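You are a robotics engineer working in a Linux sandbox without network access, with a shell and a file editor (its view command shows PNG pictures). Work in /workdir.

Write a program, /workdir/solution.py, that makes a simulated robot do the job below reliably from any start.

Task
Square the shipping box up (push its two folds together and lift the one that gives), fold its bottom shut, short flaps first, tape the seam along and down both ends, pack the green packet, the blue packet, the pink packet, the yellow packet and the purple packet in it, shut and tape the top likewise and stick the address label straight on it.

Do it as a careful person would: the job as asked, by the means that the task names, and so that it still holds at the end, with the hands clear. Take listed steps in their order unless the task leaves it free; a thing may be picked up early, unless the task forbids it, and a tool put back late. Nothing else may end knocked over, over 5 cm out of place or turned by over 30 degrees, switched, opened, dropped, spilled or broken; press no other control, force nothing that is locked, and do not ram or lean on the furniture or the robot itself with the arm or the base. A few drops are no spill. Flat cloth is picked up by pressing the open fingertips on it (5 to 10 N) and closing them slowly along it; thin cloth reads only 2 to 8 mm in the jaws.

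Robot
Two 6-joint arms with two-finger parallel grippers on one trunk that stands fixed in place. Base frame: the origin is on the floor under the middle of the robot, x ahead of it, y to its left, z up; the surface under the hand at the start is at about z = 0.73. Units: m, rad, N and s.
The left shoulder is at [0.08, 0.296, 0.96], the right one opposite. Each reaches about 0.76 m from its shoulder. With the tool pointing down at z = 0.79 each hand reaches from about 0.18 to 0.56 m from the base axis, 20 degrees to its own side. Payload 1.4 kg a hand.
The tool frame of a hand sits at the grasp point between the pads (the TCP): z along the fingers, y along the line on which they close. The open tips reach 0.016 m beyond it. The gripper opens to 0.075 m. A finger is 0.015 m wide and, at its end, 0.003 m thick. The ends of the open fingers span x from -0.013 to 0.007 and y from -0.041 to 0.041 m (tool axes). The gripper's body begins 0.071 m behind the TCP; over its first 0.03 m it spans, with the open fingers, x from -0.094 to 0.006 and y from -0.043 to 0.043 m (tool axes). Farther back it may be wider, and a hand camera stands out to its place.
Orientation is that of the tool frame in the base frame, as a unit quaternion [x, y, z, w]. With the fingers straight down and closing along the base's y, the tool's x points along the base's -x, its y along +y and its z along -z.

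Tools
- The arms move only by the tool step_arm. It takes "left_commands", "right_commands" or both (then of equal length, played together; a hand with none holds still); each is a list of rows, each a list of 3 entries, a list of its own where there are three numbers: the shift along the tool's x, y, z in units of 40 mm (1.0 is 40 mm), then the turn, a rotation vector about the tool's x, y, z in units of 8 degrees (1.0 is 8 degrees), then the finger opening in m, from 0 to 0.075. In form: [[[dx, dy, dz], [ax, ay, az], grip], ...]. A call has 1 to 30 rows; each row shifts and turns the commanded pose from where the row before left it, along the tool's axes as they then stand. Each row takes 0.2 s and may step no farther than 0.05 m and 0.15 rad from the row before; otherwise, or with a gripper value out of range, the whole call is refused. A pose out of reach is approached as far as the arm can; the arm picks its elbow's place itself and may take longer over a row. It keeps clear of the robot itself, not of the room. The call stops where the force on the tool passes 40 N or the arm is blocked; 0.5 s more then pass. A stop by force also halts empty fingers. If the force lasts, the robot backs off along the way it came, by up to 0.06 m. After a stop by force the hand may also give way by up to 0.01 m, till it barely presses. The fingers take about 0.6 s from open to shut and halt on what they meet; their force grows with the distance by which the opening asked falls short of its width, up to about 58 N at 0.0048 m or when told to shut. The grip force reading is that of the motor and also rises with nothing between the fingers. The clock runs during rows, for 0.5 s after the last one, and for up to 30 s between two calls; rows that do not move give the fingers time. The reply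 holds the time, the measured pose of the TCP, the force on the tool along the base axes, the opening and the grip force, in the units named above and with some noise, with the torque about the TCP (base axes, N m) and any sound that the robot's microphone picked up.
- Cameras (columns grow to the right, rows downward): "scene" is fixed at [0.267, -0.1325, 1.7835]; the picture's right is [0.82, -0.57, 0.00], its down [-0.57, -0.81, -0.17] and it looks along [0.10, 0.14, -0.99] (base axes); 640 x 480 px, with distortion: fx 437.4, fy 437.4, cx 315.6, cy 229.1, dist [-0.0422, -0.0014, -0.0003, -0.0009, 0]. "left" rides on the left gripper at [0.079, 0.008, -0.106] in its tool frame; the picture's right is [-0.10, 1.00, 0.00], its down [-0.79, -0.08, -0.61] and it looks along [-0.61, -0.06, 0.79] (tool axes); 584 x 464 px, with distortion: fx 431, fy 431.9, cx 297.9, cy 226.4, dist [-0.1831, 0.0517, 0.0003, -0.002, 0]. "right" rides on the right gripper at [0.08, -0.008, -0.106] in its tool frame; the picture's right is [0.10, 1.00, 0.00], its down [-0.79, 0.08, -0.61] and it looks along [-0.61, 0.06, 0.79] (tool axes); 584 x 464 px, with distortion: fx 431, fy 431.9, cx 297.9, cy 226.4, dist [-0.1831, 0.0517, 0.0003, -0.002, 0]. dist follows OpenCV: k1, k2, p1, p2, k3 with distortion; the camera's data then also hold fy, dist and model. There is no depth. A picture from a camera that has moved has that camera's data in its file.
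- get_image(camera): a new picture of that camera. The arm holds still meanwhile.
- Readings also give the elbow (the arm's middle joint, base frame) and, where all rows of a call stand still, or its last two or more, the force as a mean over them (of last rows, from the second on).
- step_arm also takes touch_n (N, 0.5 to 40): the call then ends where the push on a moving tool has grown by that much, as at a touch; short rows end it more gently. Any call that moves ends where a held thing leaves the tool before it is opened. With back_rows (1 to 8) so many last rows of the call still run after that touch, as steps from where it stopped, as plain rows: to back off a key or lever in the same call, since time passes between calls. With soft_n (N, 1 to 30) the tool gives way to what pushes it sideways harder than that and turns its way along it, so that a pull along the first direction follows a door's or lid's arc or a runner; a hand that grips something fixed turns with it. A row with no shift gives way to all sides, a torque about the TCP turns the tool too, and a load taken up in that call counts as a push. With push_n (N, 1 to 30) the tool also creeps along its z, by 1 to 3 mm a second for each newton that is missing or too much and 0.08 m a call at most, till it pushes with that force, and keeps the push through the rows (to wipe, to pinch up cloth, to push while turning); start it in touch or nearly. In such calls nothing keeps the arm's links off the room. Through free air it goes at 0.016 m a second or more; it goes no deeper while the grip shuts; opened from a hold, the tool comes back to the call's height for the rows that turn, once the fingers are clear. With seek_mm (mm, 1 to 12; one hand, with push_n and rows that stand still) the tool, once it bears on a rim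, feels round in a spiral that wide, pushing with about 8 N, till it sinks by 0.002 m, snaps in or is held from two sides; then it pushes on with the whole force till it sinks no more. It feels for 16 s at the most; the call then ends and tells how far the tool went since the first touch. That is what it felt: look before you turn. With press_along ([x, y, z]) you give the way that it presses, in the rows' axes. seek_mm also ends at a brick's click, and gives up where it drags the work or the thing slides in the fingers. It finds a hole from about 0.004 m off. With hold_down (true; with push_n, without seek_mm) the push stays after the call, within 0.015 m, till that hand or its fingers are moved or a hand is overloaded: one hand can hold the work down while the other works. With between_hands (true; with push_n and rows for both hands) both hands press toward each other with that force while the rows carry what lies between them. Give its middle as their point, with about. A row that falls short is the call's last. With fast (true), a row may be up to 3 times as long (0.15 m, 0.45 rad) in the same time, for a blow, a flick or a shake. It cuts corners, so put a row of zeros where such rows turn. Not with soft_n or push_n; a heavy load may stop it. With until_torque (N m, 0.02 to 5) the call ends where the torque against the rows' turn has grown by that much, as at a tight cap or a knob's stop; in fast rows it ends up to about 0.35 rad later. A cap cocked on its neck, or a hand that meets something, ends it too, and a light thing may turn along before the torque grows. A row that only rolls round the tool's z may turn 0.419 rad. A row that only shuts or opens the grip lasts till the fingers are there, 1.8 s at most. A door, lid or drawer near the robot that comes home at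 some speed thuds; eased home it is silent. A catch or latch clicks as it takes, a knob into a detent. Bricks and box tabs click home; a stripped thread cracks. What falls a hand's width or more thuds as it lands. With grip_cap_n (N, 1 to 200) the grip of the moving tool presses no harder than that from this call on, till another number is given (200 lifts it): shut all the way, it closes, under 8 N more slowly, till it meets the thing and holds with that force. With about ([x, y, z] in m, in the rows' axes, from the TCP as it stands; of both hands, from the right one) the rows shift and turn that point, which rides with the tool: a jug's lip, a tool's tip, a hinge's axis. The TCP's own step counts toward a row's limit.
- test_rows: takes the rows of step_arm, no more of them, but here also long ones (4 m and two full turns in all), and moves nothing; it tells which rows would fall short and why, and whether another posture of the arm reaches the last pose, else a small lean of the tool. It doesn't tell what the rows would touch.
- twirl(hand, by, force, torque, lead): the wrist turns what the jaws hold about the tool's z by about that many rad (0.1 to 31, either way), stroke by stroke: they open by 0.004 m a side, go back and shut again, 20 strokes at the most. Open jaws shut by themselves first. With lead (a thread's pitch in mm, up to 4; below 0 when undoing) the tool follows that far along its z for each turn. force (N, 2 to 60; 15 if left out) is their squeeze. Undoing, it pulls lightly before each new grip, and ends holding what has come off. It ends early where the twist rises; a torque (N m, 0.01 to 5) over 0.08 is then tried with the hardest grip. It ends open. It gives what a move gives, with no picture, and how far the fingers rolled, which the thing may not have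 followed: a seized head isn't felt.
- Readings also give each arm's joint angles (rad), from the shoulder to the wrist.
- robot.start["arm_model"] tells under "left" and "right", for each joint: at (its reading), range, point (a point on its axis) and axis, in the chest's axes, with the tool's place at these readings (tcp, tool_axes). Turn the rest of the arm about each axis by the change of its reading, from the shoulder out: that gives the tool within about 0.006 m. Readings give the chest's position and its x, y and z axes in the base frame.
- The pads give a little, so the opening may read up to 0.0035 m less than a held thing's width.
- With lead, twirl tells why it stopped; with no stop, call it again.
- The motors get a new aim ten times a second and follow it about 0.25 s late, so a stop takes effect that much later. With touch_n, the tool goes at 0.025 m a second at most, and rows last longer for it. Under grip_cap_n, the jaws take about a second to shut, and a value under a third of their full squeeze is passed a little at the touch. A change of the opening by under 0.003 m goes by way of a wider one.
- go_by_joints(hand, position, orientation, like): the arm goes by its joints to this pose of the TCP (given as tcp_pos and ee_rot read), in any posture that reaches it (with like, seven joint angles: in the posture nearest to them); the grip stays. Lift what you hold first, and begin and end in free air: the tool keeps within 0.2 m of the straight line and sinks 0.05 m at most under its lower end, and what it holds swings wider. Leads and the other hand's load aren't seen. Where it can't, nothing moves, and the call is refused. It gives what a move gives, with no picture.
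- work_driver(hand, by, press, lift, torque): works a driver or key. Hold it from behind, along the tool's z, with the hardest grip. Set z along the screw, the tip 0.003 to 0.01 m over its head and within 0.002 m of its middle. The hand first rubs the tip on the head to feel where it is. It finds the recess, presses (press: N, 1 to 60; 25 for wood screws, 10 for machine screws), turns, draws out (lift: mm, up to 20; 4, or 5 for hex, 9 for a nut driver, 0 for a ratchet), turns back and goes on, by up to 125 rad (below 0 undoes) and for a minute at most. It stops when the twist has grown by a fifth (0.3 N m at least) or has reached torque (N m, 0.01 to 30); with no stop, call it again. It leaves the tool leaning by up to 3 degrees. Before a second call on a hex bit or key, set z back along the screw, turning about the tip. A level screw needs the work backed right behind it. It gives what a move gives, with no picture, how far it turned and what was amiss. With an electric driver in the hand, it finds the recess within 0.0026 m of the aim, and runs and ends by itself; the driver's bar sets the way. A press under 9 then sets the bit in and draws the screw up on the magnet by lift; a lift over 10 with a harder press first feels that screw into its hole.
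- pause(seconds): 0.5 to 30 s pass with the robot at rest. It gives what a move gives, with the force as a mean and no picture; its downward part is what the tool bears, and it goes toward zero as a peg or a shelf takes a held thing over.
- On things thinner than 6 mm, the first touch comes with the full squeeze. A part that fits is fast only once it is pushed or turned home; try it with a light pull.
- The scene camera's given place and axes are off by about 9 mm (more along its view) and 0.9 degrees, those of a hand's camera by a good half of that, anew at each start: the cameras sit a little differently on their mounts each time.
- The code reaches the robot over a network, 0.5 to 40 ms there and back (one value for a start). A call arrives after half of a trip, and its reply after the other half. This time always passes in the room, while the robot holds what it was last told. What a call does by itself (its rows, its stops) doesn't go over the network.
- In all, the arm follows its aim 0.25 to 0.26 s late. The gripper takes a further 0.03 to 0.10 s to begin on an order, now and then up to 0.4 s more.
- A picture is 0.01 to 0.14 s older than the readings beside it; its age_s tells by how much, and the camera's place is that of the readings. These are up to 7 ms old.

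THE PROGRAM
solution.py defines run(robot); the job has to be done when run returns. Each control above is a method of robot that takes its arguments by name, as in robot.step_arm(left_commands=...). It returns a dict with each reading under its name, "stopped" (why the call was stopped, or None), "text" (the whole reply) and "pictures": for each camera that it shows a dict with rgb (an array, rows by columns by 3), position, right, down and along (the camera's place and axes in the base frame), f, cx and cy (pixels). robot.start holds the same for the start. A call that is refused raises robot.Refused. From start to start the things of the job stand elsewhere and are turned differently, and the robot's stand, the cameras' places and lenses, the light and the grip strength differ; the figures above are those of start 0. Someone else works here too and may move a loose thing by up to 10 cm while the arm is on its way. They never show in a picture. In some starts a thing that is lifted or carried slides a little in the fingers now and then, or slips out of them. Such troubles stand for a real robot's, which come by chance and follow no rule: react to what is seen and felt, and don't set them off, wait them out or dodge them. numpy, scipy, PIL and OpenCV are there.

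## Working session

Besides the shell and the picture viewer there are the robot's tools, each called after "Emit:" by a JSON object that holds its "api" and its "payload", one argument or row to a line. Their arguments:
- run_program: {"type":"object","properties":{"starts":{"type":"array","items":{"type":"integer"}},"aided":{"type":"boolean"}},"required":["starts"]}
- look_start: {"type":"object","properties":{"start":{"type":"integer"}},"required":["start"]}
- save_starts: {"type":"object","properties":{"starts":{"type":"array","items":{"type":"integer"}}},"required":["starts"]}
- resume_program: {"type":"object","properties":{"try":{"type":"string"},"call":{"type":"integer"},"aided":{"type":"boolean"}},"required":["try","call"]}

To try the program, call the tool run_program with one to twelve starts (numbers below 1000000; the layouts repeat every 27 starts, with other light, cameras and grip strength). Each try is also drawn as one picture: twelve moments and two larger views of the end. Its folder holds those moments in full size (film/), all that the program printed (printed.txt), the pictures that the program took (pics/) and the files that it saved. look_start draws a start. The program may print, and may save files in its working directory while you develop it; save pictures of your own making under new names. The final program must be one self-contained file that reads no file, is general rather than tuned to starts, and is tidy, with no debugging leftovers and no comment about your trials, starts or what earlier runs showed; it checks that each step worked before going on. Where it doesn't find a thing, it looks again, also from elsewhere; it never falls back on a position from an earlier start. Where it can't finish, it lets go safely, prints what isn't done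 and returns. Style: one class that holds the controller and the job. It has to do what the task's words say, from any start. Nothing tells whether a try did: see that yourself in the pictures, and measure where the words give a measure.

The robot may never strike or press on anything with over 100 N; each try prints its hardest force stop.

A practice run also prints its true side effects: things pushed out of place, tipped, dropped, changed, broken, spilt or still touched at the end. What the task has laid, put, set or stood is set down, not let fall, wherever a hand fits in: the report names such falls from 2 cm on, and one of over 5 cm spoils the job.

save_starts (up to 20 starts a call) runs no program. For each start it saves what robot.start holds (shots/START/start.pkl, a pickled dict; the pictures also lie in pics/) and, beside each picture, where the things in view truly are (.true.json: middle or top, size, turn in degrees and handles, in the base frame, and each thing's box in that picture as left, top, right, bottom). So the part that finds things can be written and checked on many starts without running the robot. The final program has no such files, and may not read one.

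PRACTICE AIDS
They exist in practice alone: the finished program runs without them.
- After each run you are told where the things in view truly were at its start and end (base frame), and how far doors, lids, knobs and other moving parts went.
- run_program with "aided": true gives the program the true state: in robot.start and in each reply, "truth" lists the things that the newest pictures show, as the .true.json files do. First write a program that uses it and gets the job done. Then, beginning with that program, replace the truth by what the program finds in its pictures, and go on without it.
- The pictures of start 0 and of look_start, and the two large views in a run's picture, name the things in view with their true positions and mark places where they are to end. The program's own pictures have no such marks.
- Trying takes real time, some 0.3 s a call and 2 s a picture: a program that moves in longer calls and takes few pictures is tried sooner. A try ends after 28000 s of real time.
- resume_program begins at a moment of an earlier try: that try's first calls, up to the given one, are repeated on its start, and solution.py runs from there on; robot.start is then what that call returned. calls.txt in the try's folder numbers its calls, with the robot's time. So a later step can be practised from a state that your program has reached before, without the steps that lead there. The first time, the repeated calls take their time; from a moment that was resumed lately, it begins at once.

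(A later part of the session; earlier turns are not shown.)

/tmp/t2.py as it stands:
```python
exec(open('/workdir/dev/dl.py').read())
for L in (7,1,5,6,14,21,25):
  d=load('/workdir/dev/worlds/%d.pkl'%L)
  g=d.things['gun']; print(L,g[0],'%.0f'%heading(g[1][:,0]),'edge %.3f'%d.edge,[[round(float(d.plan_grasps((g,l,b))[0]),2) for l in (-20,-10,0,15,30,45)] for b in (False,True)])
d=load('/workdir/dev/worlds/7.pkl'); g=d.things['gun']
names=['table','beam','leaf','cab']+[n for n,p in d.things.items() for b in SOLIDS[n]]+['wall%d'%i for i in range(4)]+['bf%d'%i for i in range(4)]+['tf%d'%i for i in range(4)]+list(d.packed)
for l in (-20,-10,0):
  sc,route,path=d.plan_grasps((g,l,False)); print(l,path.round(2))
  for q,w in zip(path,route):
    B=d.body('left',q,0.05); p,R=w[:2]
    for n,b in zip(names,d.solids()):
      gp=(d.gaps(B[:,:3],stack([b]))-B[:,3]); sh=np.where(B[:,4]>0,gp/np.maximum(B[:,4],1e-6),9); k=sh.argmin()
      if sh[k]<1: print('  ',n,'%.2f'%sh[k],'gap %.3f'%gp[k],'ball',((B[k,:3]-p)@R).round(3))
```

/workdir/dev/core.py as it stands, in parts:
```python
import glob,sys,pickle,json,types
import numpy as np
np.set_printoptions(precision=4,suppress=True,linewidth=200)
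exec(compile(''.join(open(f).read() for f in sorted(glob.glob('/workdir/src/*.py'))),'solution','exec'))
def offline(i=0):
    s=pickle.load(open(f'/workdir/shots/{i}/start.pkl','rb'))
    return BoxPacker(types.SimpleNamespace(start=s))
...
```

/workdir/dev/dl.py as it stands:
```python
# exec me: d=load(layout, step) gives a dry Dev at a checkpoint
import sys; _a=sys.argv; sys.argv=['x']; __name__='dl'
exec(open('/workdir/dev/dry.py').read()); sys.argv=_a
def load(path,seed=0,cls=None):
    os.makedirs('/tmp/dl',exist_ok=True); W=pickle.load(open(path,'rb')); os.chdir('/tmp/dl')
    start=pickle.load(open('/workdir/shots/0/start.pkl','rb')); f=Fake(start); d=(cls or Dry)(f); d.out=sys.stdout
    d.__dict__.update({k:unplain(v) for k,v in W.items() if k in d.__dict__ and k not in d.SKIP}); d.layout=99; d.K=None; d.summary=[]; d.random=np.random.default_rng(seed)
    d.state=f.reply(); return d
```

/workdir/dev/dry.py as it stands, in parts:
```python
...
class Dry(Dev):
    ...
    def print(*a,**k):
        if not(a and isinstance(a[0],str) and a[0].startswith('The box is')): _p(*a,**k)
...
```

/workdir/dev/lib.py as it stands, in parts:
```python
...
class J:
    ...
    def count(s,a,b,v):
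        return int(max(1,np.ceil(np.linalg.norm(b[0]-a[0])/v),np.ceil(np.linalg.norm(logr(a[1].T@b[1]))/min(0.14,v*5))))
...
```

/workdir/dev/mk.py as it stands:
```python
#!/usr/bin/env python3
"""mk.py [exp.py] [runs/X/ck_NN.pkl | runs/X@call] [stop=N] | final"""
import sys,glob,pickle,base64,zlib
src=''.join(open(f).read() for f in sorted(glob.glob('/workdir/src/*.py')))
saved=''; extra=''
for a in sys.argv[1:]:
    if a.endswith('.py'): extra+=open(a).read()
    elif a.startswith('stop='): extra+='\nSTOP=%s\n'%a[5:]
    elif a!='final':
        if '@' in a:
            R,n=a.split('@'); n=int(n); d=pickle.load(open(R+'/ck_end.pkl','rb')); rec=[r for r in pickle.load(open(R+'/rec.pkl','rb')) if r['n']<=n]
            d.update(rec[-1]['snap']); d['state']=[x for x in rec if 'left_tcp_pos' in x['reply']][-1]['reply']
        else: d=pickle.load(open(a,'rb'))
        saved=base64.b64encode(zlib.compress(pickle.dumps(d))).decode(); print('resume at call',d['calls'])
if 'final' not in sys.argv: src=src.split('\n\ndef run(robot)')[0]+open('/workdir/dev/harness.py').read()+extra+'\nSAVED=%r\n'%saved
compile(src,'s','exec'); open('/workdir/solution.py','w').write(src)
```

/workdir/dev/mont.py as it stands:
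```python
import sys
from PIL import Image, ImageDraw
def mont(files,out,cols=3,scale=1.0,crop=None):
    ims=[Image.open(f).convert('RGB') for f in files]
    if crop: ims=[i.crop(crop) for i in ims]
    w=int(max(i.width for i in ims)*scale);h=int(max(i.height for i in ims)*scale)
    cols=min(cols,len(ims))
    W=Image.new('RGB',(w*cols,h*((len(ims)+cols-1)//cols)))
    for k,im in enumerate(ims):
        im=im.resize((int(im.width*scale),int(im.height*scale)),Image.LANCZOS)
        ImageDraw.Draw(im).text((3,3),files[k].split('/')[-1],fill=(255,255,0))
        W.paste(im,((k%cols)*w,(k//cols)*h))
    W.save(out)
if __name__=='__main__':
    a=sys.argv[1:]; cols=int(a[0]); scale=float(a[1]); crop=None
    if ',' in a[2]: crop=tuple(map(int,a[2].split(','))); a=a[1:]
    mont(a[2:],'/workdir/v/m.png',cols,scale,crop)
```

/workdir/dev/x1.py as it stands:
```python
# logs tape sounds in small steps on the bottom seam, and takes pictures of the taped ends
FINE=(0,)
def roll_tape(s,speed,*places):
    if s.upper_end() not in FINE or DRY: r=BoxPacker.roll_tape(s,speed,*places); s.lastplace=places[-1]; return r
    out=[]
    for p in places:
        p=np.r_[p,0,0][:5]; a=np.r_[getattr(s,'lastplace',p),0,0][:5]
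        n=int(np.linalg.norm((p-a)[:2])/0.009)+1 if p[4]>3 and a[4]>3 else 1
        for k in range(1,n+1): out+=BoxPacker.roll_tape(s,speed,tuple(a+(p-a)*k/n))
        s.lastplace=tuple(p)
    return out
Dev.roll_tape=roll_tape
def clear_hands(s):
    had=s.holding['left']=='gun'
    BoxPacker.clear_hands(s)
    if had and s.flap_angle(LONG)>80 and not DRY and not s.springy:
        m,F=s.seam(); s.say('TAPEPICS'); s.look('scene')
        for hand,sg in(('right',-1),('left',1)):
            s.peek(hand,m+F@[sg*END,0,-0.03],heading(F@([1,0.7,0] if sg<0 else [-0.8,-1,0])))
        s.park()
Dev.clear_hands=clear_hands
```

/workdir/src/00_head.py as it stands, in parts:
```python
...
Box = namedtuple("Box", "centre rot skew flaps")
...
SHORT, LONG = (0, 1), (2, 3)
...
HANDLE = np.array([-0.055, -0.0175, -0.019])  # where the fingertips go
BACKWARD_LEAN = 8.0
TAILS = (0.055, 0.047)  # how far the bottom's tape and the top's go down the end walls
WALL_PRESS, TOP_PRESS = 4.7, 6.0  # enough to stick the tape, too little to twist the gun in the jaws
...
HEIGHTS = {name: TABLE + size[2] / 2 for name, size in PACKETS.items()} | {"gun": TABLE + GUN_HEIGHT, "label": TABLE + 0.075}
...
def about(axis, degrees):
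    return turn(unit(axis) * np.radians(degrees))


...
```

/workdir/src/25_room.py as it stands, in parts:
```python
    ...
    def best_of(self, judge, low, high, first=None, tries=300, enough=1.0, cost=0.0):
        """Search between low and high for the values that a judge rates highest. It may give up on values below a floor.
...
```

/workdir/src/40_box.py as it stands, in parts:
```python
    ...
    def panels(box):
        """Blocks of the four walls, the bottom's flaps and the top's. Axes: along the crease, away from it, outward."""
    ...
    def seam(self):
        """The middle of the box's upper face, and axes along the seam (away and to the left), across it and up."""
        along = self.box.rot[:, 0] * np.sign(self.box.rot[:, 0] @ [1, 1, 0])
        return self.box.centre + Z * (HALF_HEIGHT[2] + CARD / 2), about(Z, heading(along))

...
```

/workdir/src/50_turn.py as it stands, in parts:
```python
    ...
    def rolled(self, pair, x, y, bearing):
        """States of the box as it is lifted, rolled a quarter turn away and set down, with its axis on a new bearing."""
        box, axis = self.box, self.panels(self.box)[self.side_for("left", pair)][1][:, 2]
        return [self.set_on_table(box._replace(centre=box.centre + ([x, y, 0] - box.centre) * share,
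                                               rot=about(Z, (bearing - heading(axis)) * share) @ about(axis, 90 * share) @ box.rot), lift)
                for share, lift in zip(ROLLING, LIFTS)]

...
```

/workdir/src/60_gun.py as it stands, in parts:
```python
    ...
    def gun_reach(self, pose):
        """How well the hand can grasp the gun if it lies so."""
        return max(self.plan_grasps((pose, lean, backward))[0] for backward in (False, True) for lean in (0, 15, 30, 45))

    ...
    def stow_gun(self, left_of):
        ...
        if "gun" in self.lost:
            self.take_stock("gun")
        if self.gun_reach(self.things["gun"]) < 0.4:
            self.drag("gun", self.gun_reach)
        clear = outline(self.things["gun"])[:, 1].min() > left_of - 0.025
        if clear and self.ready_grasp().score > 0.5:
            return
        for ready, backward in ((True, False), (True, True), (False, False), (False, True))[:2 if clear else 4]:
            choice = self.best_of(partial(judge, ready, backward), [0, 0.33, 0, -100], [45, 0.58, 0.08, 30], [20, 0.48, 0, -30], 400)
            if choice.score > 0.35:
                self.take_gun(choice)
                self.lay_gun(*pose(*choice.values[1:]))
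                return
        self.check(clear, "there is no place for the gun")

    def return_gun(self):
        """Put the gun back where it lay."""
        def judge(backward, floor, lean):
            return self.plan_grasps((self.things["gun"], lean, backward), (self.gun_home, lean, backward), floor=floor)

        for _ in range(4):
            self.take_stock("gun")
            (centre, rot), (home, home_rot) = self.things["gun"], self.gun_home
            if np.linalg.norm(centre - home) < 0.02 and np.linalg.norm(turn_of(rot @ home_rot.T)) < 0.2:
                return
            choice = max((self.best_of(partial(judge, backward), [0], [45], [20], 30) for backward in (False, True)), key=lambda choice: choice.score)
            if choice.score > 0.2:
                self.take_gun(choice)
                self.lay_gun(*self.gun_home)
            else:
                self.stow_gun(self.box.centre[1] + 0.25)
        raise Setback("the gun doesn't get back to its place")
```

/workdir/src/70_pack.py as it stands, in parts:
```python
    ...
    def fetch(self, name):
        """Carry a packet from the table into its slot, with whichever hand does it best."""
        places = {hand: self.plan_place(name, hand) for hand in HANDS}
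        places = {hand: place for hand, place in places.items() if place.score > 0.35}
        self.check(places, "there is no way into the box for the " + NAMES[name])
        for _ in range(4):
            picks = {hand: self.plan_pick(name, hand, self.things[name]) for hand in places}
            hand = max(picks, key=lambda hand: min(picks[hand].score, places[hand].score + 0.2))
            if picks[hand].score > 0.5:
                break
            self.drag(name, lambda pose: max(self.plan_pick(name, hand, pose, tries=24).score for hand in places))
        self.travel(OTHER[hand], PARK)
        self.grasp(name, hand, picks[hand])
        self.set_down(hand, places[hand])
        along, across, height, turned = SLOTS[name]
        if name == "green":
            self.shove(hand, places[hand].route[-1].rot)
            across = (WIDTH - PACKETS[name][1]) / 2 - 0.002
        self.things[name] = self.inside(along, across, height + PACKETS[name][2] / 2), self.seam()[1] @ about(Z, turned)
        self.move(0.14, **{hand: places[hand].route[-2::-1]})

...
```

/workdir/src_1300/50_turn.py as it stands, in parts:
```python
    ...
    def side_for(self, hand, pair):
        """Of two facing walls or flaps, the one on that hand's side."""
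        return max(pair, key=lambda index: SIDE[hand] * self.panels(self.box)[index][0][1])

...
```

```bash
cd /workdir; for s in 0 9 14 17 22; do grep -m1 -A14 "APPROACH take_gun" runs/054_start$s/log.txt | grep -E "take_gun|slip" | sed -E 's/\[ +/[/g; s/ +/ /g' | cut -c1-170; echo; done
```

```text
#41 APPROACH take_gun gun left 1.00 [20. 0.48 0. -30. ]
#44 SETBACK not where it was: gun confirm < approach < approach < take_gun < stow_gun < lay_out < square < stand_on_top
#49 APPROACH take_gun gun left 1.00 [20. 0.48 0. -30. ]

#41 APPROACH take_gun gun left 1.00 [20. 0.48 0. -30. ]
#44 SETBACK not where it was: gun confirm < approach < approach < take_gun < stow_gun < lay_out < square < stand_on_top
#49 APPROACH take_gun gun left 1.00 [20. 0.48 0. -30. ]

#41 APPROACH take_gun gun left 1.00 [20. 0.48 0. -30. ]
#45 take_gun 83.1 |l [0.432 0.402 0.751] e[-3. -1. -3.] 0.3d F[-0. 0. 0.] g50.1/0 
#46 take_gun 85.0 |l [0.432 0.402 0.751] e[-3. -1. -3.] 0.3d F[-0. -0. 0.] g21.7/52 
#47 take_gun 86.6 |l [0.43 0.401 0.801] e[-2. -1. -0.] 0.4d F[0. 0. 1.] g21.7/52 
#47 T box [0.393 0.09 0.737] d[0. 1. 1.] rot[0. -0. -0.] skew 2 0 0 0 0 gun slip [2. -1. 0.]
#49 T box [0.393 0.091 0.735] d[0. 2. -1.] rot[1. 0. -0.] skew 2 0 0 0 0 gun slip [4. -0. 1.]
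#50 T box [0.393 0.091 0.735] d[0. 2. -1.] rot[1. 0. -0.] skew 2 0 0 0 0 gun slip [4. 0. 0.]

#41 APPROACH take_gun gun left 1.00 [20. 0.48 0. -30. ]
#45 take_gun 80.4 |l [0.522 0.416 0.753] e[-1. -3. -1.] 0.5d F[-0. 0. -1.] g49.9/0 
#46 take_gun 82.4 |l [0.522 0.417 0.753] e[-1. -1. -1.] 0.4d F[-0. 0. -0.] g21.7/57 
#47 take_gun 84.2 |l [0.522 0.415 0.802] e[0. -3. -1.] 0.8d F[0. 0. 1.] g21.7/57 
#47 T box [0.436 0.137 0.737] d[0. 1. 1.] rot[-0. -0. -0.] skew 2 0 0 0 0 gun slip [0. 2. -2.]
#49 T box [0.436 0.137 0.735] d[1. 1. -1.] rot[1. -0. -0.] skew 2 0 0 0 0 gun slip [1. 3. -6.]
#50 T box [0.436 0.137 0.735] d[1. 1. -1.] rot[1. -0. -0.] skew 2 0 0 0 0 gun slip [1. 3. -6.]

#41 APPROACH take_gun gun left 1.00 [20. 0.48 0. -30. ]
#45 take_gun 81.3 |l [0.556 0.41 0.752] e[-1. 0. -2.] 0.4d F[-0. -0. -0.] g50.1/0 
#46 take_gun 83.1 |l [0.556 0.41 0.752] e[-1. 0. -2.] 0.4d F[-0. -0. -0.] g21.8/54 
#47 take_gun 84.6 |l [0.554 0.409 0.8 ] e[-2. -1. -2.] 0.5d F[-0. 0. 1.] g21.8/54 
#47 T box [0.428 0.07 0.737] d[0. 2. 1.] rot[-0. -0. -0.] skew 2 0 0 0 0 gun slip [1. -0. -1.]
#49 T gun slip [3. 0. 1.]
#50 T gun slip [2. 1. 0.]
```

```bash
cd /workdir; for s in 0 9 14 17 22; do grep -m1 "edge" runs/054_start$s/log.txt | cut -c1-330; python3 - <<EOF
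import json,glob
T=json.load(open(glob.glob('/workdir/shots/$s/pics/*scene*.true.json')[0]))
T=T if isinstance(T,list) else T.get('things',T)
print([ (t['name'][:9],[round(x,3) for x in t['centre'][:2]],t.get('yaw')) for t in T if t['name'] in('shipping box','red tape gun','green packet','address label')])
EOF
done; ls dev; grep -rn "worlds" dev/*.py | head
```

```text
#40 edge 0.233 leaflet [0.724 0.093 0.729] box [0.422 0.157 0.736] 5 {'label': [0.47, -0.11], 'gun': [0.44, 0.52], 'green': [0.62, 0.32], 'blue': [0.64, 0.21], 'pink': [0.62, 0.11], 'yellow': [0.65, -0.01], 'purple': [0.33, -0.13]}
[('shipping ', [0.424, 0.229], -87.0), ('green pac', [0.629, 0.3], 128.0), ('address l', [0.465, -0.124], -85.0)]
#40 edge 0.236 leaflet [0.703 0.11  0.729] box [0.411 0.103 0.736] 1 {'label': [0.48, -0.2], 'gun': [0.47, 0.41], 'green': [0.6, 0.27], 'blue': [0.61, 0.15], 'pink': [0.65, 0.04], 'yellow': [0.65, -0.13], 'purple': [0.39, -0.2]}
[('shipping ', [0.415, 0.185], -90.0), ('green pac', [0.61, 0.27], -87.0), ('address l', [0.48, -0.2], -90.0)]
#40 edge 0.254 leaflet [0.719 0.157 0.729] box [0.392 0.09  0.736] 16 {'label': [0.49, -0.19], 'gun': [0.49, 0.43], 'green': [0.64, 0.24], 'blue': [0.6, 0.11], 'pink': [0.65, -0.05], 'yellow': [0.66, -0.15], 'purple': [0.37, -0.2]}
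[('shipping ', [0.354, 0.183], -72.0), ('green pac', [0.623, 0.262], -87.0), ('address l', [0.49, -0.17], -102.0)]
#40 edge 0.275 leaflet [0.748 0.055 0.729] box [0.435 0.136 0.736] -12 {'label': [0.5, -0.17], 'gun': [0.58, 0.44], 'green': [0.66, 0.27], 'blue': [0.68, 0.16], 'pink': [0.63, 0.05], 'yellow': [0.66, -0.06], 'purple': [0.39, -0.18]}
[('shipping ', [0.467, 0.214], -103.0), ('green pac', [0.677, 0.261], 17.0), ('address l', [0.507, -0.175], -81.0)]
#40 edge 0.296 leaflet [0.785 0.091 0.728] box [0.428 0.069 0.736] 7 {'label': [0.53, -0.19], 'gun': [0.61, 0.44], 'green': [0.69, 0.27], 'blue': [0.69, 0.16], 'pink': [0.68, 0.07], 'yellow': [0.71, -0.08], 'purple': [0.42, -0.21]}
[('shipping ', [0.411, 0.156], -83.0), ('green pac', [0.679, 0.279], -82.0), ('address l', [0.523, -0.191], -96.0)]
ba.py
ba2.py
cal.pkl
core.py
dl.py
dry.py
e1.py
e10.py
e11.py
e12.py
e13.py
e14.py
e15.py
e16.py
e17.py
e18.py
e19.py
e2.py
e20.py
e21.py
e3.py
e30.py
e4.py
e5.py
e6.py
e7.py
e8.py
e9.py
e_cal.py
fitk.py
harness.py
harness_old.py
kin.py
lg.sh
lib.py
mk.py
mk.sh
mkcal.py
mkworlds.py
mont.py
plot.py
recs.py
t_a.py
t_anchor.py
t_b.py
t_c.py
t_cal.py
t_fit2.py
t_fric.py
t_g.py
t_label.py
t_pack.py
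t_pick.py
t_place.py
t_poses.py
t_short.py
t_tape.py
t_tape2.py
tour27.pkl
tour28.pkl
tour32.pkl
tour34.pkl
tour37.pkl
tour42.pkl
tour47.pkl
tour48.pkl
tour52.pkl
tours.py
views16.pkl
views2.pkl
views7.pkl
views9.pkl
worlds
x1.py
dev/dry.py:2:"""dry.py [-v] layouts... : the whole job with an ideal fake robot and no perception; worlds from dev/worlds/N.pkl"""
dev/dry.py:49:    W=pickle.load(open(f'/workdir/dev/worlds/{i}.pkl' if first==1 else f'ck_{i}_{first:02d}.pkl','rb'))
dev/mkworlds.py:13:    pickle.dump({k:plain(v) for k,v in b.__dict__.items() if k not in('robot','state')},open(f'/workdir/dev/worlds/{i}.pkl','wb'))
```

```bash
cd /workdir; cat dev/mkworlds.py; grep -n "def world" -A32 dev/core.py | head -60
```

```text
exec(open('/workdir/dev/core.py').read())
def plain(v): return ('Box',)+tuple(v) if isinstance(v,Box) else v
for i in range(27):
    b=offline(i); T=truth(i)
    for h in HANDS: b.aim[h]=b.goal[h]=PARK.copy()
    t=T['shipping box']; F=about(Z,t['yaw']+90); c=np.array(t['centre'])+F@[0,-0.085,0]; b.box=b.lying_box(*c[:2],t['yaw']+90)
    for k,n in TN.items():
        if n in T: b.things[k]=(np.r_[T[n]['centre'][:2],HEIGHTS[k]],about(Z,T[n]['yaw']+(90 if k=='label' else 0)))
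    if 'gun' not in b.things: b.things['gun']=(np.r_[(c+F@[0.055,0.31,0])[:2],HEIGHTS['gun']],about(Z,10+t['yaw']+90))
    foot=np.mean([b.things[k][0][0] for k in('green','blue','pink')])+0.085; b.edge=max(foot-0.48,0.18)
    R=about(Y,30); b.fixed.append((np.array([foot,0.1,TABLE])+R@[0.003,0,0.17],R,np.array([0.003,0.33,0.17])))
    b.fixed.append((np.array([b.edge-0.23,0.77,0.5]),UPRIGHT,np.array([0.2,0.3,0.47]))); b.gun_home=b.things['gun']
    pickle.dump({k:plain(v) for k,v in b.__dict__.items() if k not in('robot','state')},open(f'/workdir/dev/worlds/{i}.pkl','wb'))
```

```bash
cd /workdir; grep -n "def tour" -A12 dev/core.py; python3 - <<'EOF'
import pickle,glob
for n in (27,28,32,34,37,42,47,48,52):
    d=pickle.load(open(f'dev/tour{n}.pkl','rb'))
    print(n,type(d),list(d)[:12] if isinstance(d,dict) else len(d))
    break
EOF
```

```text
50:def tour(n):
51-    d=pickle.load(open(f'/workdir/dev/tour{n}.pkl','rb')); b=offline(0); b.offset,b.mount,b.lens,b.base=d['offset'],d['mount'],d['lens'],d['base']
52-    for h in HANDS: b.aim[h]=b.goal[h]=PARK.copy(); b.state[h+'_joint angles']=np.insert(PARK,2,0)
53-    for v in d['views']:
54-        if v['name']!='scene': b.state[v['name']+'_joint angles']=np.insert(v['q'],2,0)
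55-        v['clear']=b.clear_of_robot(v)
56-        for h in HANDS: b.state[h+'_joint angles']=np.insert(PARK,2,0)
57-    b.grey={c:b.table_grey([v for v in d['views'] if v['name']==c]) for c in b.lens}
58-    return b,d['views'],d['T'],d['points']
59-def show_fit(b,name,view,blocks,hiders,s=2,reach=0.005,pad=25):
60-    pts,dirs=b.edge_points(blocks); i,sd,off,w=b.find_edges(name,view,pts,dirs,stack(blocks),stack(hiders),reach)
61-    im=(255*(view['rgb']/255)**0.7).astype('u1'); im[view['clear']==0]//=2; im=cv2.resize(im,None,fx=s,fy=s,interpolation=cv2.INTER_CUBIC)
62-    for p,q,ww in zip(b.project(view,pts[i]),b.project(view,pts[i]+sd*off[:,None]),w):
27 <class 'dict'> ['offset', 'mount', 'lens', 'base', 'views', 'T', 'points']
```

```bash
cd /workdir; python3 - <<'EOF'
import pickle,glob
for n in (27,28,32,34,37,42,47,48,52):
    T=pickle.load(open(f'dev/tour{n}.pkl','rb'))['T']
    print(n%27,{k[:6]:(T[k]['centre'][:2],T[k]['yaw']) for k in ('red tape gun','green packet','address label','shipping box') if k in T})
EOF
python3 - <<'EOF'
import re
s=open('/workdir/dev/mkworlds.py').read()
s=s.replace("    if 'gun' not in b.things: b.things['gun']=(np.r_[(c+F@[0.055,0.31,0])[:2],HEIGHTS['gun']],about(Z,10+t['yaw']+90))\n","""    import glob
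    tf=[f for f in glob.glob('/workdir/dev/tour*.pkl') if int(f.split('tour')[1][:-4])%27==i]
    g=pickle.load(open(tf[0],'rb'))['T'].get('red tape gun') if tf else None
    if g: b.things['gun']=(np.r_[g['centre'][:2],HEIGHTS['gun']],about(Z,g['yaw']))
    if 'gun' not in b.things: b.things['gun']=(np.r_[b.things['label'][0][0],(c+F@[0.055,0.31,0])[1],HEIGHTS['gun']],about(Z,10))
""")
s=s.replace("    pickle.dump(","""    for f in sorted(glob.glob('/workdir/runs/0[5-9][0-9]_start*/ck_01.pkl')+glob.glob('/workdir/runs/1*_start*/ck_01.pkl')):
        if int(f.split('start')[1].split('/')[0])%27==i:
            W=pickle.load(open(f,'rb')); b.fixed,b.edge,b.things,b.gun_home,b.box=W['fixed'],W['edge'],W['things'],W['gun_home'],Box(*W['box'][1:])
    pickle.dump(""").replace("for i in range(27):","import glob\nfor i in range(27):")
open('/workdir/dev/mkworlds.py','w').write(s)
EOF
python3 dev/mkworlds.py; sed -i 's/for L in (7,1,5,6,14,21,25)/for L in range(27)/; /^d=load/,$d' /tmp/t2.py; python3 /tmp/t2.py | cut -c1-100
```

```text
0 {'red ta': ([0.457, 0.505], 10.0), 'green ': ([0.629, 0.3], 128.0), 'addres': ([0.465, -0.124], -85.0), 'shippi': ([0.424, 0.229], -87.0)}
1 {'red ta': ([0.424, 0.409], 10.0), 'green ': ([0.57, 0.216], 122.0), 'addres': ([0.43, -0.2], -90.0), 'shippi': ([0.365, 0.185], -90.0)}
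5 {'red ta': ([0.466, 0.553], 23.0), 'green ': ([0.569, 0.377], -91.0), 'addres': ([0.413, -0.099], -90.0), 'shippi': ([0.365, 0.284], -92.0)}
7 {'red ta': ([0.496, 0.427], 10.0), 'green ': ([0.548, 0.239], -90.0), 'addres': ([0.372, -0.186], -72.0), 'shippi': ([0.285, 0.19], -83.0)}
10 {'red ta': ([0.527, 0.449], 6.0), 'green ': ([0.727, 0.265], 171.0), 'addres': ([0.579, -0.197], -87.0), 'shippi': ([0.448, 0.154], -89.0)}
15 {'red ta': ([0.457, 0.44], 0.0), 'green ': ([0.635, 0.269], 25.0), 'addres': ([0.475, -0.186], -85.0), 'shippi': ([0.42, 0.203], -99.0)}
20 {'red ta': ([0.524, 0.459], 10.0), 'green ': ([0.691, 0.31], -61.0), 'addres': ([0.53, -0.15], -90.0), 'shippi': ([0.465, 0.235], -90.0)}
21 {'red ta': ([0.41, 0.532], 15.0), 'green ': ([0.58, 0.377], -16.0), 'addres': ([0.339, -0.076], -89.0), 'shippi': ([0.371, 0.285], -90.0)}
25 {'red ta': ([0.53, 0.443], 17.0), 'green ': ([0.609, 0.263], -98.0), 'addres': ([0.458, -0.169], -91.0), 'shippi': ([0.364, 0.192], -74.0)}
0 [0.442 0.517 0.759] 11 edge 0.233 [[0.27, 1.5, 1.5, 1.5, 1.4, 0.38], [-6.54, -6.21, -5.91, -5.55, 
1 [0.424 0.409 0.759] 10 edge 0.190 [[1.5, 1.5, 1.5, 1.5, 1.5, 1.32], [-8.41, -8.32, -8.23, -8.1, -8
2 [0.516 0.468 0.759] 10 edge 0.272 [[-3.23, 0.51, 1.5, 1.5, 1.5, 1.45], [-7.81, -7.65, -7.52, -7.37
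3 [0.466 0.462 0.759] 10 edge 0.233 [[0.1, 1.5, 1.5, 1.5, 1.5, 1.4], [-7.68, -7.5, -7.33, -7.13, -7.
4 [0.474 0.441 0.759] 10 edge 0.249 [[0.01, 1.5, 1.5, 1.5, 1.5, 1.4], [-8.05, -7.91, -7.79, -7.64, -
5 [0.466 0.553 0.759] 23 edge 0.180 [[-3.01, 0.96, 1.5, 1.5, 1.5, 1.44], [-8.01, -7.88, -7.76, -7.64
6 [0.487 0.454 0.759] 10 edge 0.229 [[-1.12, 1.5, 1.5, 1.5, 1.5, 1.42], [-7.89, -7.73, -7.6, -7.44, 
7 [0.496 0.427 0.759] 10 edge 0.180 [[-1.32, 1.5, 1.5, 1.5, 1.5, 1.42], [-8.42, -8.34, -8.27, -8.18,
8 [0.48  0.41  0.759] 10 edge 0.215 [[0.1, 1.5, 1.5, 1.5, 1.5, 1.4], [-8.66, -8.61, -8.57, -8.52, -8
9 [0.469 0.412 0.759] 11 edge 0.236 [[0.55, 1.5, 1.5, 1.5, 1.5, 1.39], [-8.75, -8.71, -8.67, -8.63, 
10 [0.527 0.449 0.759] 6 edge 0.316 [[-3.33, 0.23, 1.5, 1.5, 1.5, 1.45], [-7.59, -7.41, -7.25, -7.09
11 [0.474 0.409 0.759] 10 edge 0.230 [[0.39, 1.5, 1.5, 1.5, 1.5, 1.4], [-8.66, -8.61, -8.56, -8.51, 
12 [0.524 0.409 0.759] 10 edge 0.264 [[-3.04, 0.95, 1.5, 1.5, 1.5, 1.44], [-8.85, -8.83, -8.81, -8.7
13 [0.48  0.51  0.759] 10 edge 0.223 [[-2.56, 1.5, 1.5, 1.5, 1.5, 1.43], [-6.87, -6.59, -6.35, -6.08
14 [0.49  0.431 0.759] 11 edge 0.254 [[-0.9, 1.5, 1.5, 1.5, 1.5, 1.42], [-8.45, -8.37, -8.3, -8.22, 
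15 [0.457 0.44  0.759] 0 edge 0.223 [[1.07, 1.5, 1.5, 1.5, 1.5, 1.39], [-6.46, -6.1, -5.77, -5.37, -
16 [0.48  0.46  0.759] 10 edge 0.223 [[-0.67, 1.5, 1.5, 1.5, 1.5, 1.41], [-7.74, -7.56, -7.4, -7.23,
17 [0.584 0.436 0.759] -0 edge 0.275 [[-6.77, -4.11, -1.44, 1.5, 1.5, 1.5], [-7.14, -6.92, -6.73, -6
18 [0.48  0.46  0.759] 10 edge 0.241 [[-0.66, 1.5, 1.5, 1.5, 1.5, 1.41], [-7.73, -7.56, -7.4, -7.22,
19 [0.518 0.473 0.759] 10 edge 0.279 [[-3.34, 0.23, 1.5, 1.5, 1.5, 1.45], [-7.73, -7.57, -7.43, -7.2
20 [0.524 0.459 0.759] 10 edge 0.281 [[-3.4, 0.1, 1.5, 1.5, 1.5, 1.45], [-8.0, -7.88, -7.76, -7.65, 
21 [0.41  0.532 0.759] 15 edge 0.188 [[1.08, 1.5, 1.5, 1.5, 1.5, 1.39], [-6.59, -6.25, -5.94, -5.55,
22 [0.61  0.444 0.759] 16 edge 0.296 [[-9.34, -6.46, -3.55, 1.5, 1.5, 1.5], [-8.59, -8.55, -8.51, -8
23 [0.471 0.47  0.759] -2 edge 0.204 [[0.25, 1.5, 1.5, 1.5, 1.5, 1.41], [-5.68, -5.25, -4.86, -4.4, 
24 [0.523 0.505 0.759] 10 edge 0.275 [[-4.34, -1.85, 1.5, 1.5, 1.5, 1.47], [-7.26, -7.04, -6.85, -6.
25 [0.53  0.443 0.759] 17 edge 0.236 [[-3.66, -0.34, 1.5, 1.5, 1.5, 1.46], [-8.71, -8.67, -8.64, -8.
26 [0.48  0.41  0.759] 10 edge 0.219 [[0.09, 1.5, 1.5, 1.5, 1.5, 1.4], [-8.66, -8.61, -8.57, -8.51, 
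```

```bash
cd /workdir; python3 - <<'EOF'
def sub(f,a,b,n=1):
    s=open(f).read(); assert s.count(a)>=1,(f,a); assert n!=1 or s.count(a)==1,(f,a,s.count(a)); open(f,'w').write(s.replace(a,b))
G='src/60_gun.py'
sub('src/00_head.py',"BACKWARD_LEAN = 8.0\n","LEANS = {False: (15, 45), True: (-15, 30)}  # with which the hand clears the roll, in a forward grasp and a backward one\nBACKWARD_LEAN = 8.0\n")
sub(G,"for backward in (False, True) for lean in (0, 15, 30, 45))","for backward, leans in LEANS.items() for lean in np.linspace(*leans, 4))")
sub(G,"choice = self.best_of(partial(judge, ready, backward), [0, 0.33, 0, -100], [45, 0.58, 0.08, 30], [20, 0.48, 0, -30], 400)",
 "least, most = LEANS[backward]\n            choice = self.best_of(partial(judge, ready, backward), [least, 0.33, 0, -100], [most, 0.58, 0.08, 30], [20, 0.48, 0, -30], 400)")
sub(G,"choice = max((self.best_of(partial(judge, backward), [0], [45], [20], 30) for backward in (False, True)), key=lambda choice: choice.score)",
 "choice = max((self.best_of(partial(judge, backward), [least], [most], [20], 30) for backward, (least, most) in LEANS.items()),\n                         key=lambda choice: choice.score)")
P='src/70_pack.py'
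sub(P,"""        places = {hand: place for hand, place in places.items() if place.score > 0.35}
""","""        wanted = np.clip(max(place.score for place in places.values()) - 0.05, 0.05, 0.35)
        places = {hand: place for hand, place in places.items() if place.score > wanted}
""")
EOF
(timeout 560 python3 dev/dry.py 9 see=1 > /tmp/d9.txt 2>&1 &) ; timeout 560 python3 dev/dry.py 7 10;  cat /tmp/d9.txt
```

```text
 7 step 1 85s cpu 38 low: open_box=0.52 spot=0.05 roll_box=0.05 #33 SETBACK a pose is out of the left arm's reach posture < move < roll_box < stand_on_top
10 step 15 645s cpu 154 low: drag=0.49
```

```bash
cd /workdir; sleep 20; cat /tmp/d9.txt; tail -3 /tmp/dry/log9.txt | cut -c1-200; pgrep -f dry.py
```

```text
 9 step 12 653s cpu 212 low:  #321 SETBACK the label isn't in sight take_stock < take_stock < label_box
#321     see label 2 0.5 no merit 0.00 seen 0.00 off [324. 204.   0.] 
#321     see box 1 0.01 SURE merit 2.82 seen 0.66 off [-1. -0.  0.] 
#321 SETBACK the label isn't in sight take_stock < take_stock < label_box
```

```bash
cd /workdir; grep -n "STEP 12" -A30 /tmp/dry/log9.txt | cut -c1-200; ls -t /tmp/dry/*.png | head -30 | tr '\n' ' '
```

```text
155:#265 STEP 12 sticking the label t=551 cpu=195
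156-#266     see box 1 0.01 SURE merit 2.76 seen 1.00 off [-1. -0.  0.] 
157-#266 APPROACH take_label label right 1.00 [40.]
158-#269     see label 2 0.01 SURE merit 2.60 seen 0.83 off [1. 1. 0.] 
159-#269     see box 1 0.01 SURE merit 2.78 seen 1.00 off [-1.  0.  0.] 
160-#273 APPROACH stick_label box right 1.00 [40.]
161-#275     see box 1 0.01 SURE merit 2.98 seen 0.55 off [ 2. -0.  0.] 
162-#296     see label 1 0.01 no merit -0.00 seen 0.00 off [33. 24.  0.] 
163-#296     see box 1 0.01 SURE merit 2.83 seen 0.56 off [-1. -1.  0.] 
164-#298     see label 1 0.01 no merit -0.54 seen 0.54 off [ 21. -30.   0.] 
165-#298     see label 1 0.5 no merit 0.00 seen 0.00 off [-24. -51.   0.] 
166-#298     see box 1 0.01 SURE merit 2.82 seen 0.66 off [-1. -0.  0.] 
167-#301     see label 2 0.01 no merit -0.60 seen 0.27 off [-21.  36.   0.] 
168-#301     see label 2 0.5 no merit 0.00 seen 0.00 off [ 336. -135.    0.] 
169-#301     see box 1 0.01 SURE merit 2.82 seen 0.66 off [-1. -0.  0.] 
170-#305     see label 2 0.01 no merit -0.47 seen 0.24 off [-9. 42.  0.] 
171-#305     see label 2 0.5 no merit 0.00 seen 0.01 off [-165.  222.    0.] 
172-#305     see box 1 0.01 SURE merit 2.73 seen 0.65 off [-1. -1.  0.] 
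173-#309     see label 2 0.01 no merit -0.21 seen 0.07 off [-36.  -9.   0.] 
174-#309     see label 2 0.5 no merit 0.00 seen 0.00 off [ 12. -24.   0.] 
175-#309     see box 1 0.01 SURE merit 2.93 seen 0.44 off [ 2. -0.  0.] 
176-#313     see label 2 0.01 no merit -0.02 seen 0.01 off [-21.  36.   0.] 
177-#313     see label 2 0.5 no merit 0.00 seen 0.00 off [-39. 120.   0.] 
178-#313     see box 1 0.01 SURE merit 2.79 seen 0.64 off [-0. -1.  0.] 
179-#317     see label 2 0.01 no merit -0.54 seen 0.51 off [ 24. -27.   0.] 
180-#317     see label 2 0.5 no merit 0.00 seen 0.00 off [ 30. -30.   0.] 
181-#317     see box 1 0.01 SURE merit 2.97 seen 0.46 off [1. 1. 0.] 
182-#321     see label 2 0.01 no merit -0.12 seen 0.08 off [-15.  39.   0.] 
183-#321     see label 2 0.5 no merit 0.00 seen 0.00 off [324. 204.   0.] 
184-#321     see box 1 0.01 SURE merit 2.82 seen 0.66 off [-1. -0.  0.] 
185-#321 SETBACK the label isn't in sight take_stock < take_stock < label_box
/tmp/dry/v0321_right.png /tmp/dry/v0318_scene.png /tmp/dry/v0317_left.png /tmp/dry/v0314_scene.png /tmp/dry/v0313_right.png /tmp/dry/v0310_scene.png /tmp/dry/v0309_left.png /tmp/dry/v0306_scene.png /tmp/dry/v0305_right.png /tmp/dry/v0302_scene.png /tmp/dry/v0301_left.png /tmp/dry/v0299_scene.png /tmp/dry/v0298_scene.png /tmp/dry/v0296_scene.png /tmp/dry/v0275_scene.png /tmp/dry/v0273_scene.png /tmp/dry/v0269_right.png /tmp/dry/v0268_scene.png /tmp/dry/v0266_scene.png /tmp/dry/v0237_left.png /tmp/dry/v0236_scene.png /tmp/dry/v0230_scene.png /tmp/dry/v0227_scene.png /tmp/dry/v0221_scene.png /tmp/dry/v0215_scene.png /tmp/dry/v0212_scene.png /tmp/dry/v0211_scene.png /tmp/dry/v0209_scene.png /tmp/dry/v0199_right.png /tmp/dry/v0198_scene.png 
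```

```bash
cd /workdir; python3 dev/mont.py 2 1 /tmp/dry/v0298_scene.png /tmp/dry/v0301_left.png
```

```text
(no output)
```

View /workdir/v/m.png

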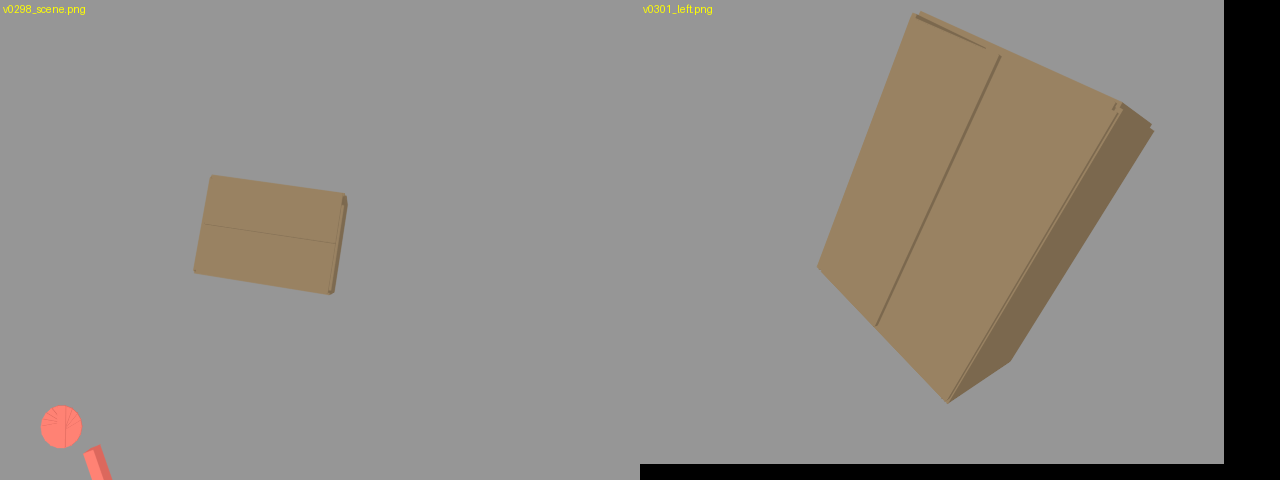

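```bash
cd /workdir; cat > /tmp/t3.py <<'EOF'
exec(open('/workdir/dev/dl.py').read())
d=load('/tmp/dry/ck_9_end.pkl')
print(d.things['label'],d.holding,d.box,d.seam()[0],[ (b[0][2]+np.abs(b[1][2])@b[2]).round(4) for b in d.panels(d.box)])
EOF
python3 /tmp/t3.py
```

```text
(array([0.41 , 0.125, 0.845]), array([[ 0.87 , -0.493,  0.   ],
       [ 0.493,  0.87 ,  0.   ],
       [ 0.   ,  0.   ,  1.   ]])) {'left': None, 'right': None} Box(centre=array([0.431, 0.089, 0.792]), rot=array([[-0.867,  0.493,  0.069],
       [-0.491, -0.87 ,  0.048],
       [ 0.084,  0.007,  0.996]]), skew=90.0, flaps=array([[90., 90., 90., 90.],
       [90., 90., 90., 90.]])) [0.431 0.089 0.845] [np.float64(0.8503), np.float64(0.8299), np.float64(0.8523), np.float64(0.8535), np.float64(0.7582), np.float64(0.745), np.float64(0.7537), np.float64(0.7543), np.float64(0.8519), np.float64(0.8386), np.float64(0.8544), np.float64(0.855)]
```

```bash
cd /workdir; python3 - <<'EOF'
def sub(f,a,b,n=1):
    s=open(f).read(); assert s.count(a)>=1,(f,a); assert n!=1 or s.count(a)==1,(f,a,s.count(a)); open(f,'w').write(s.replace(a,b))
sub('src/50_turn.py','''        box, axis = self.box, self.panels(self.box)[self.side_for("left", pair)][1][:, 2]
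''','''        box, axis = self.box, self.box.rot[:, int(pair == LONG)]
        axis = axis * np.sign(axis[1])
''')
EOF
timeout 560 python3 dev/dry.py 9 see=1; python3 dev/mk.py dev/x1.py
```

```text
 9 step 15 623s cpu 194 low: 
```

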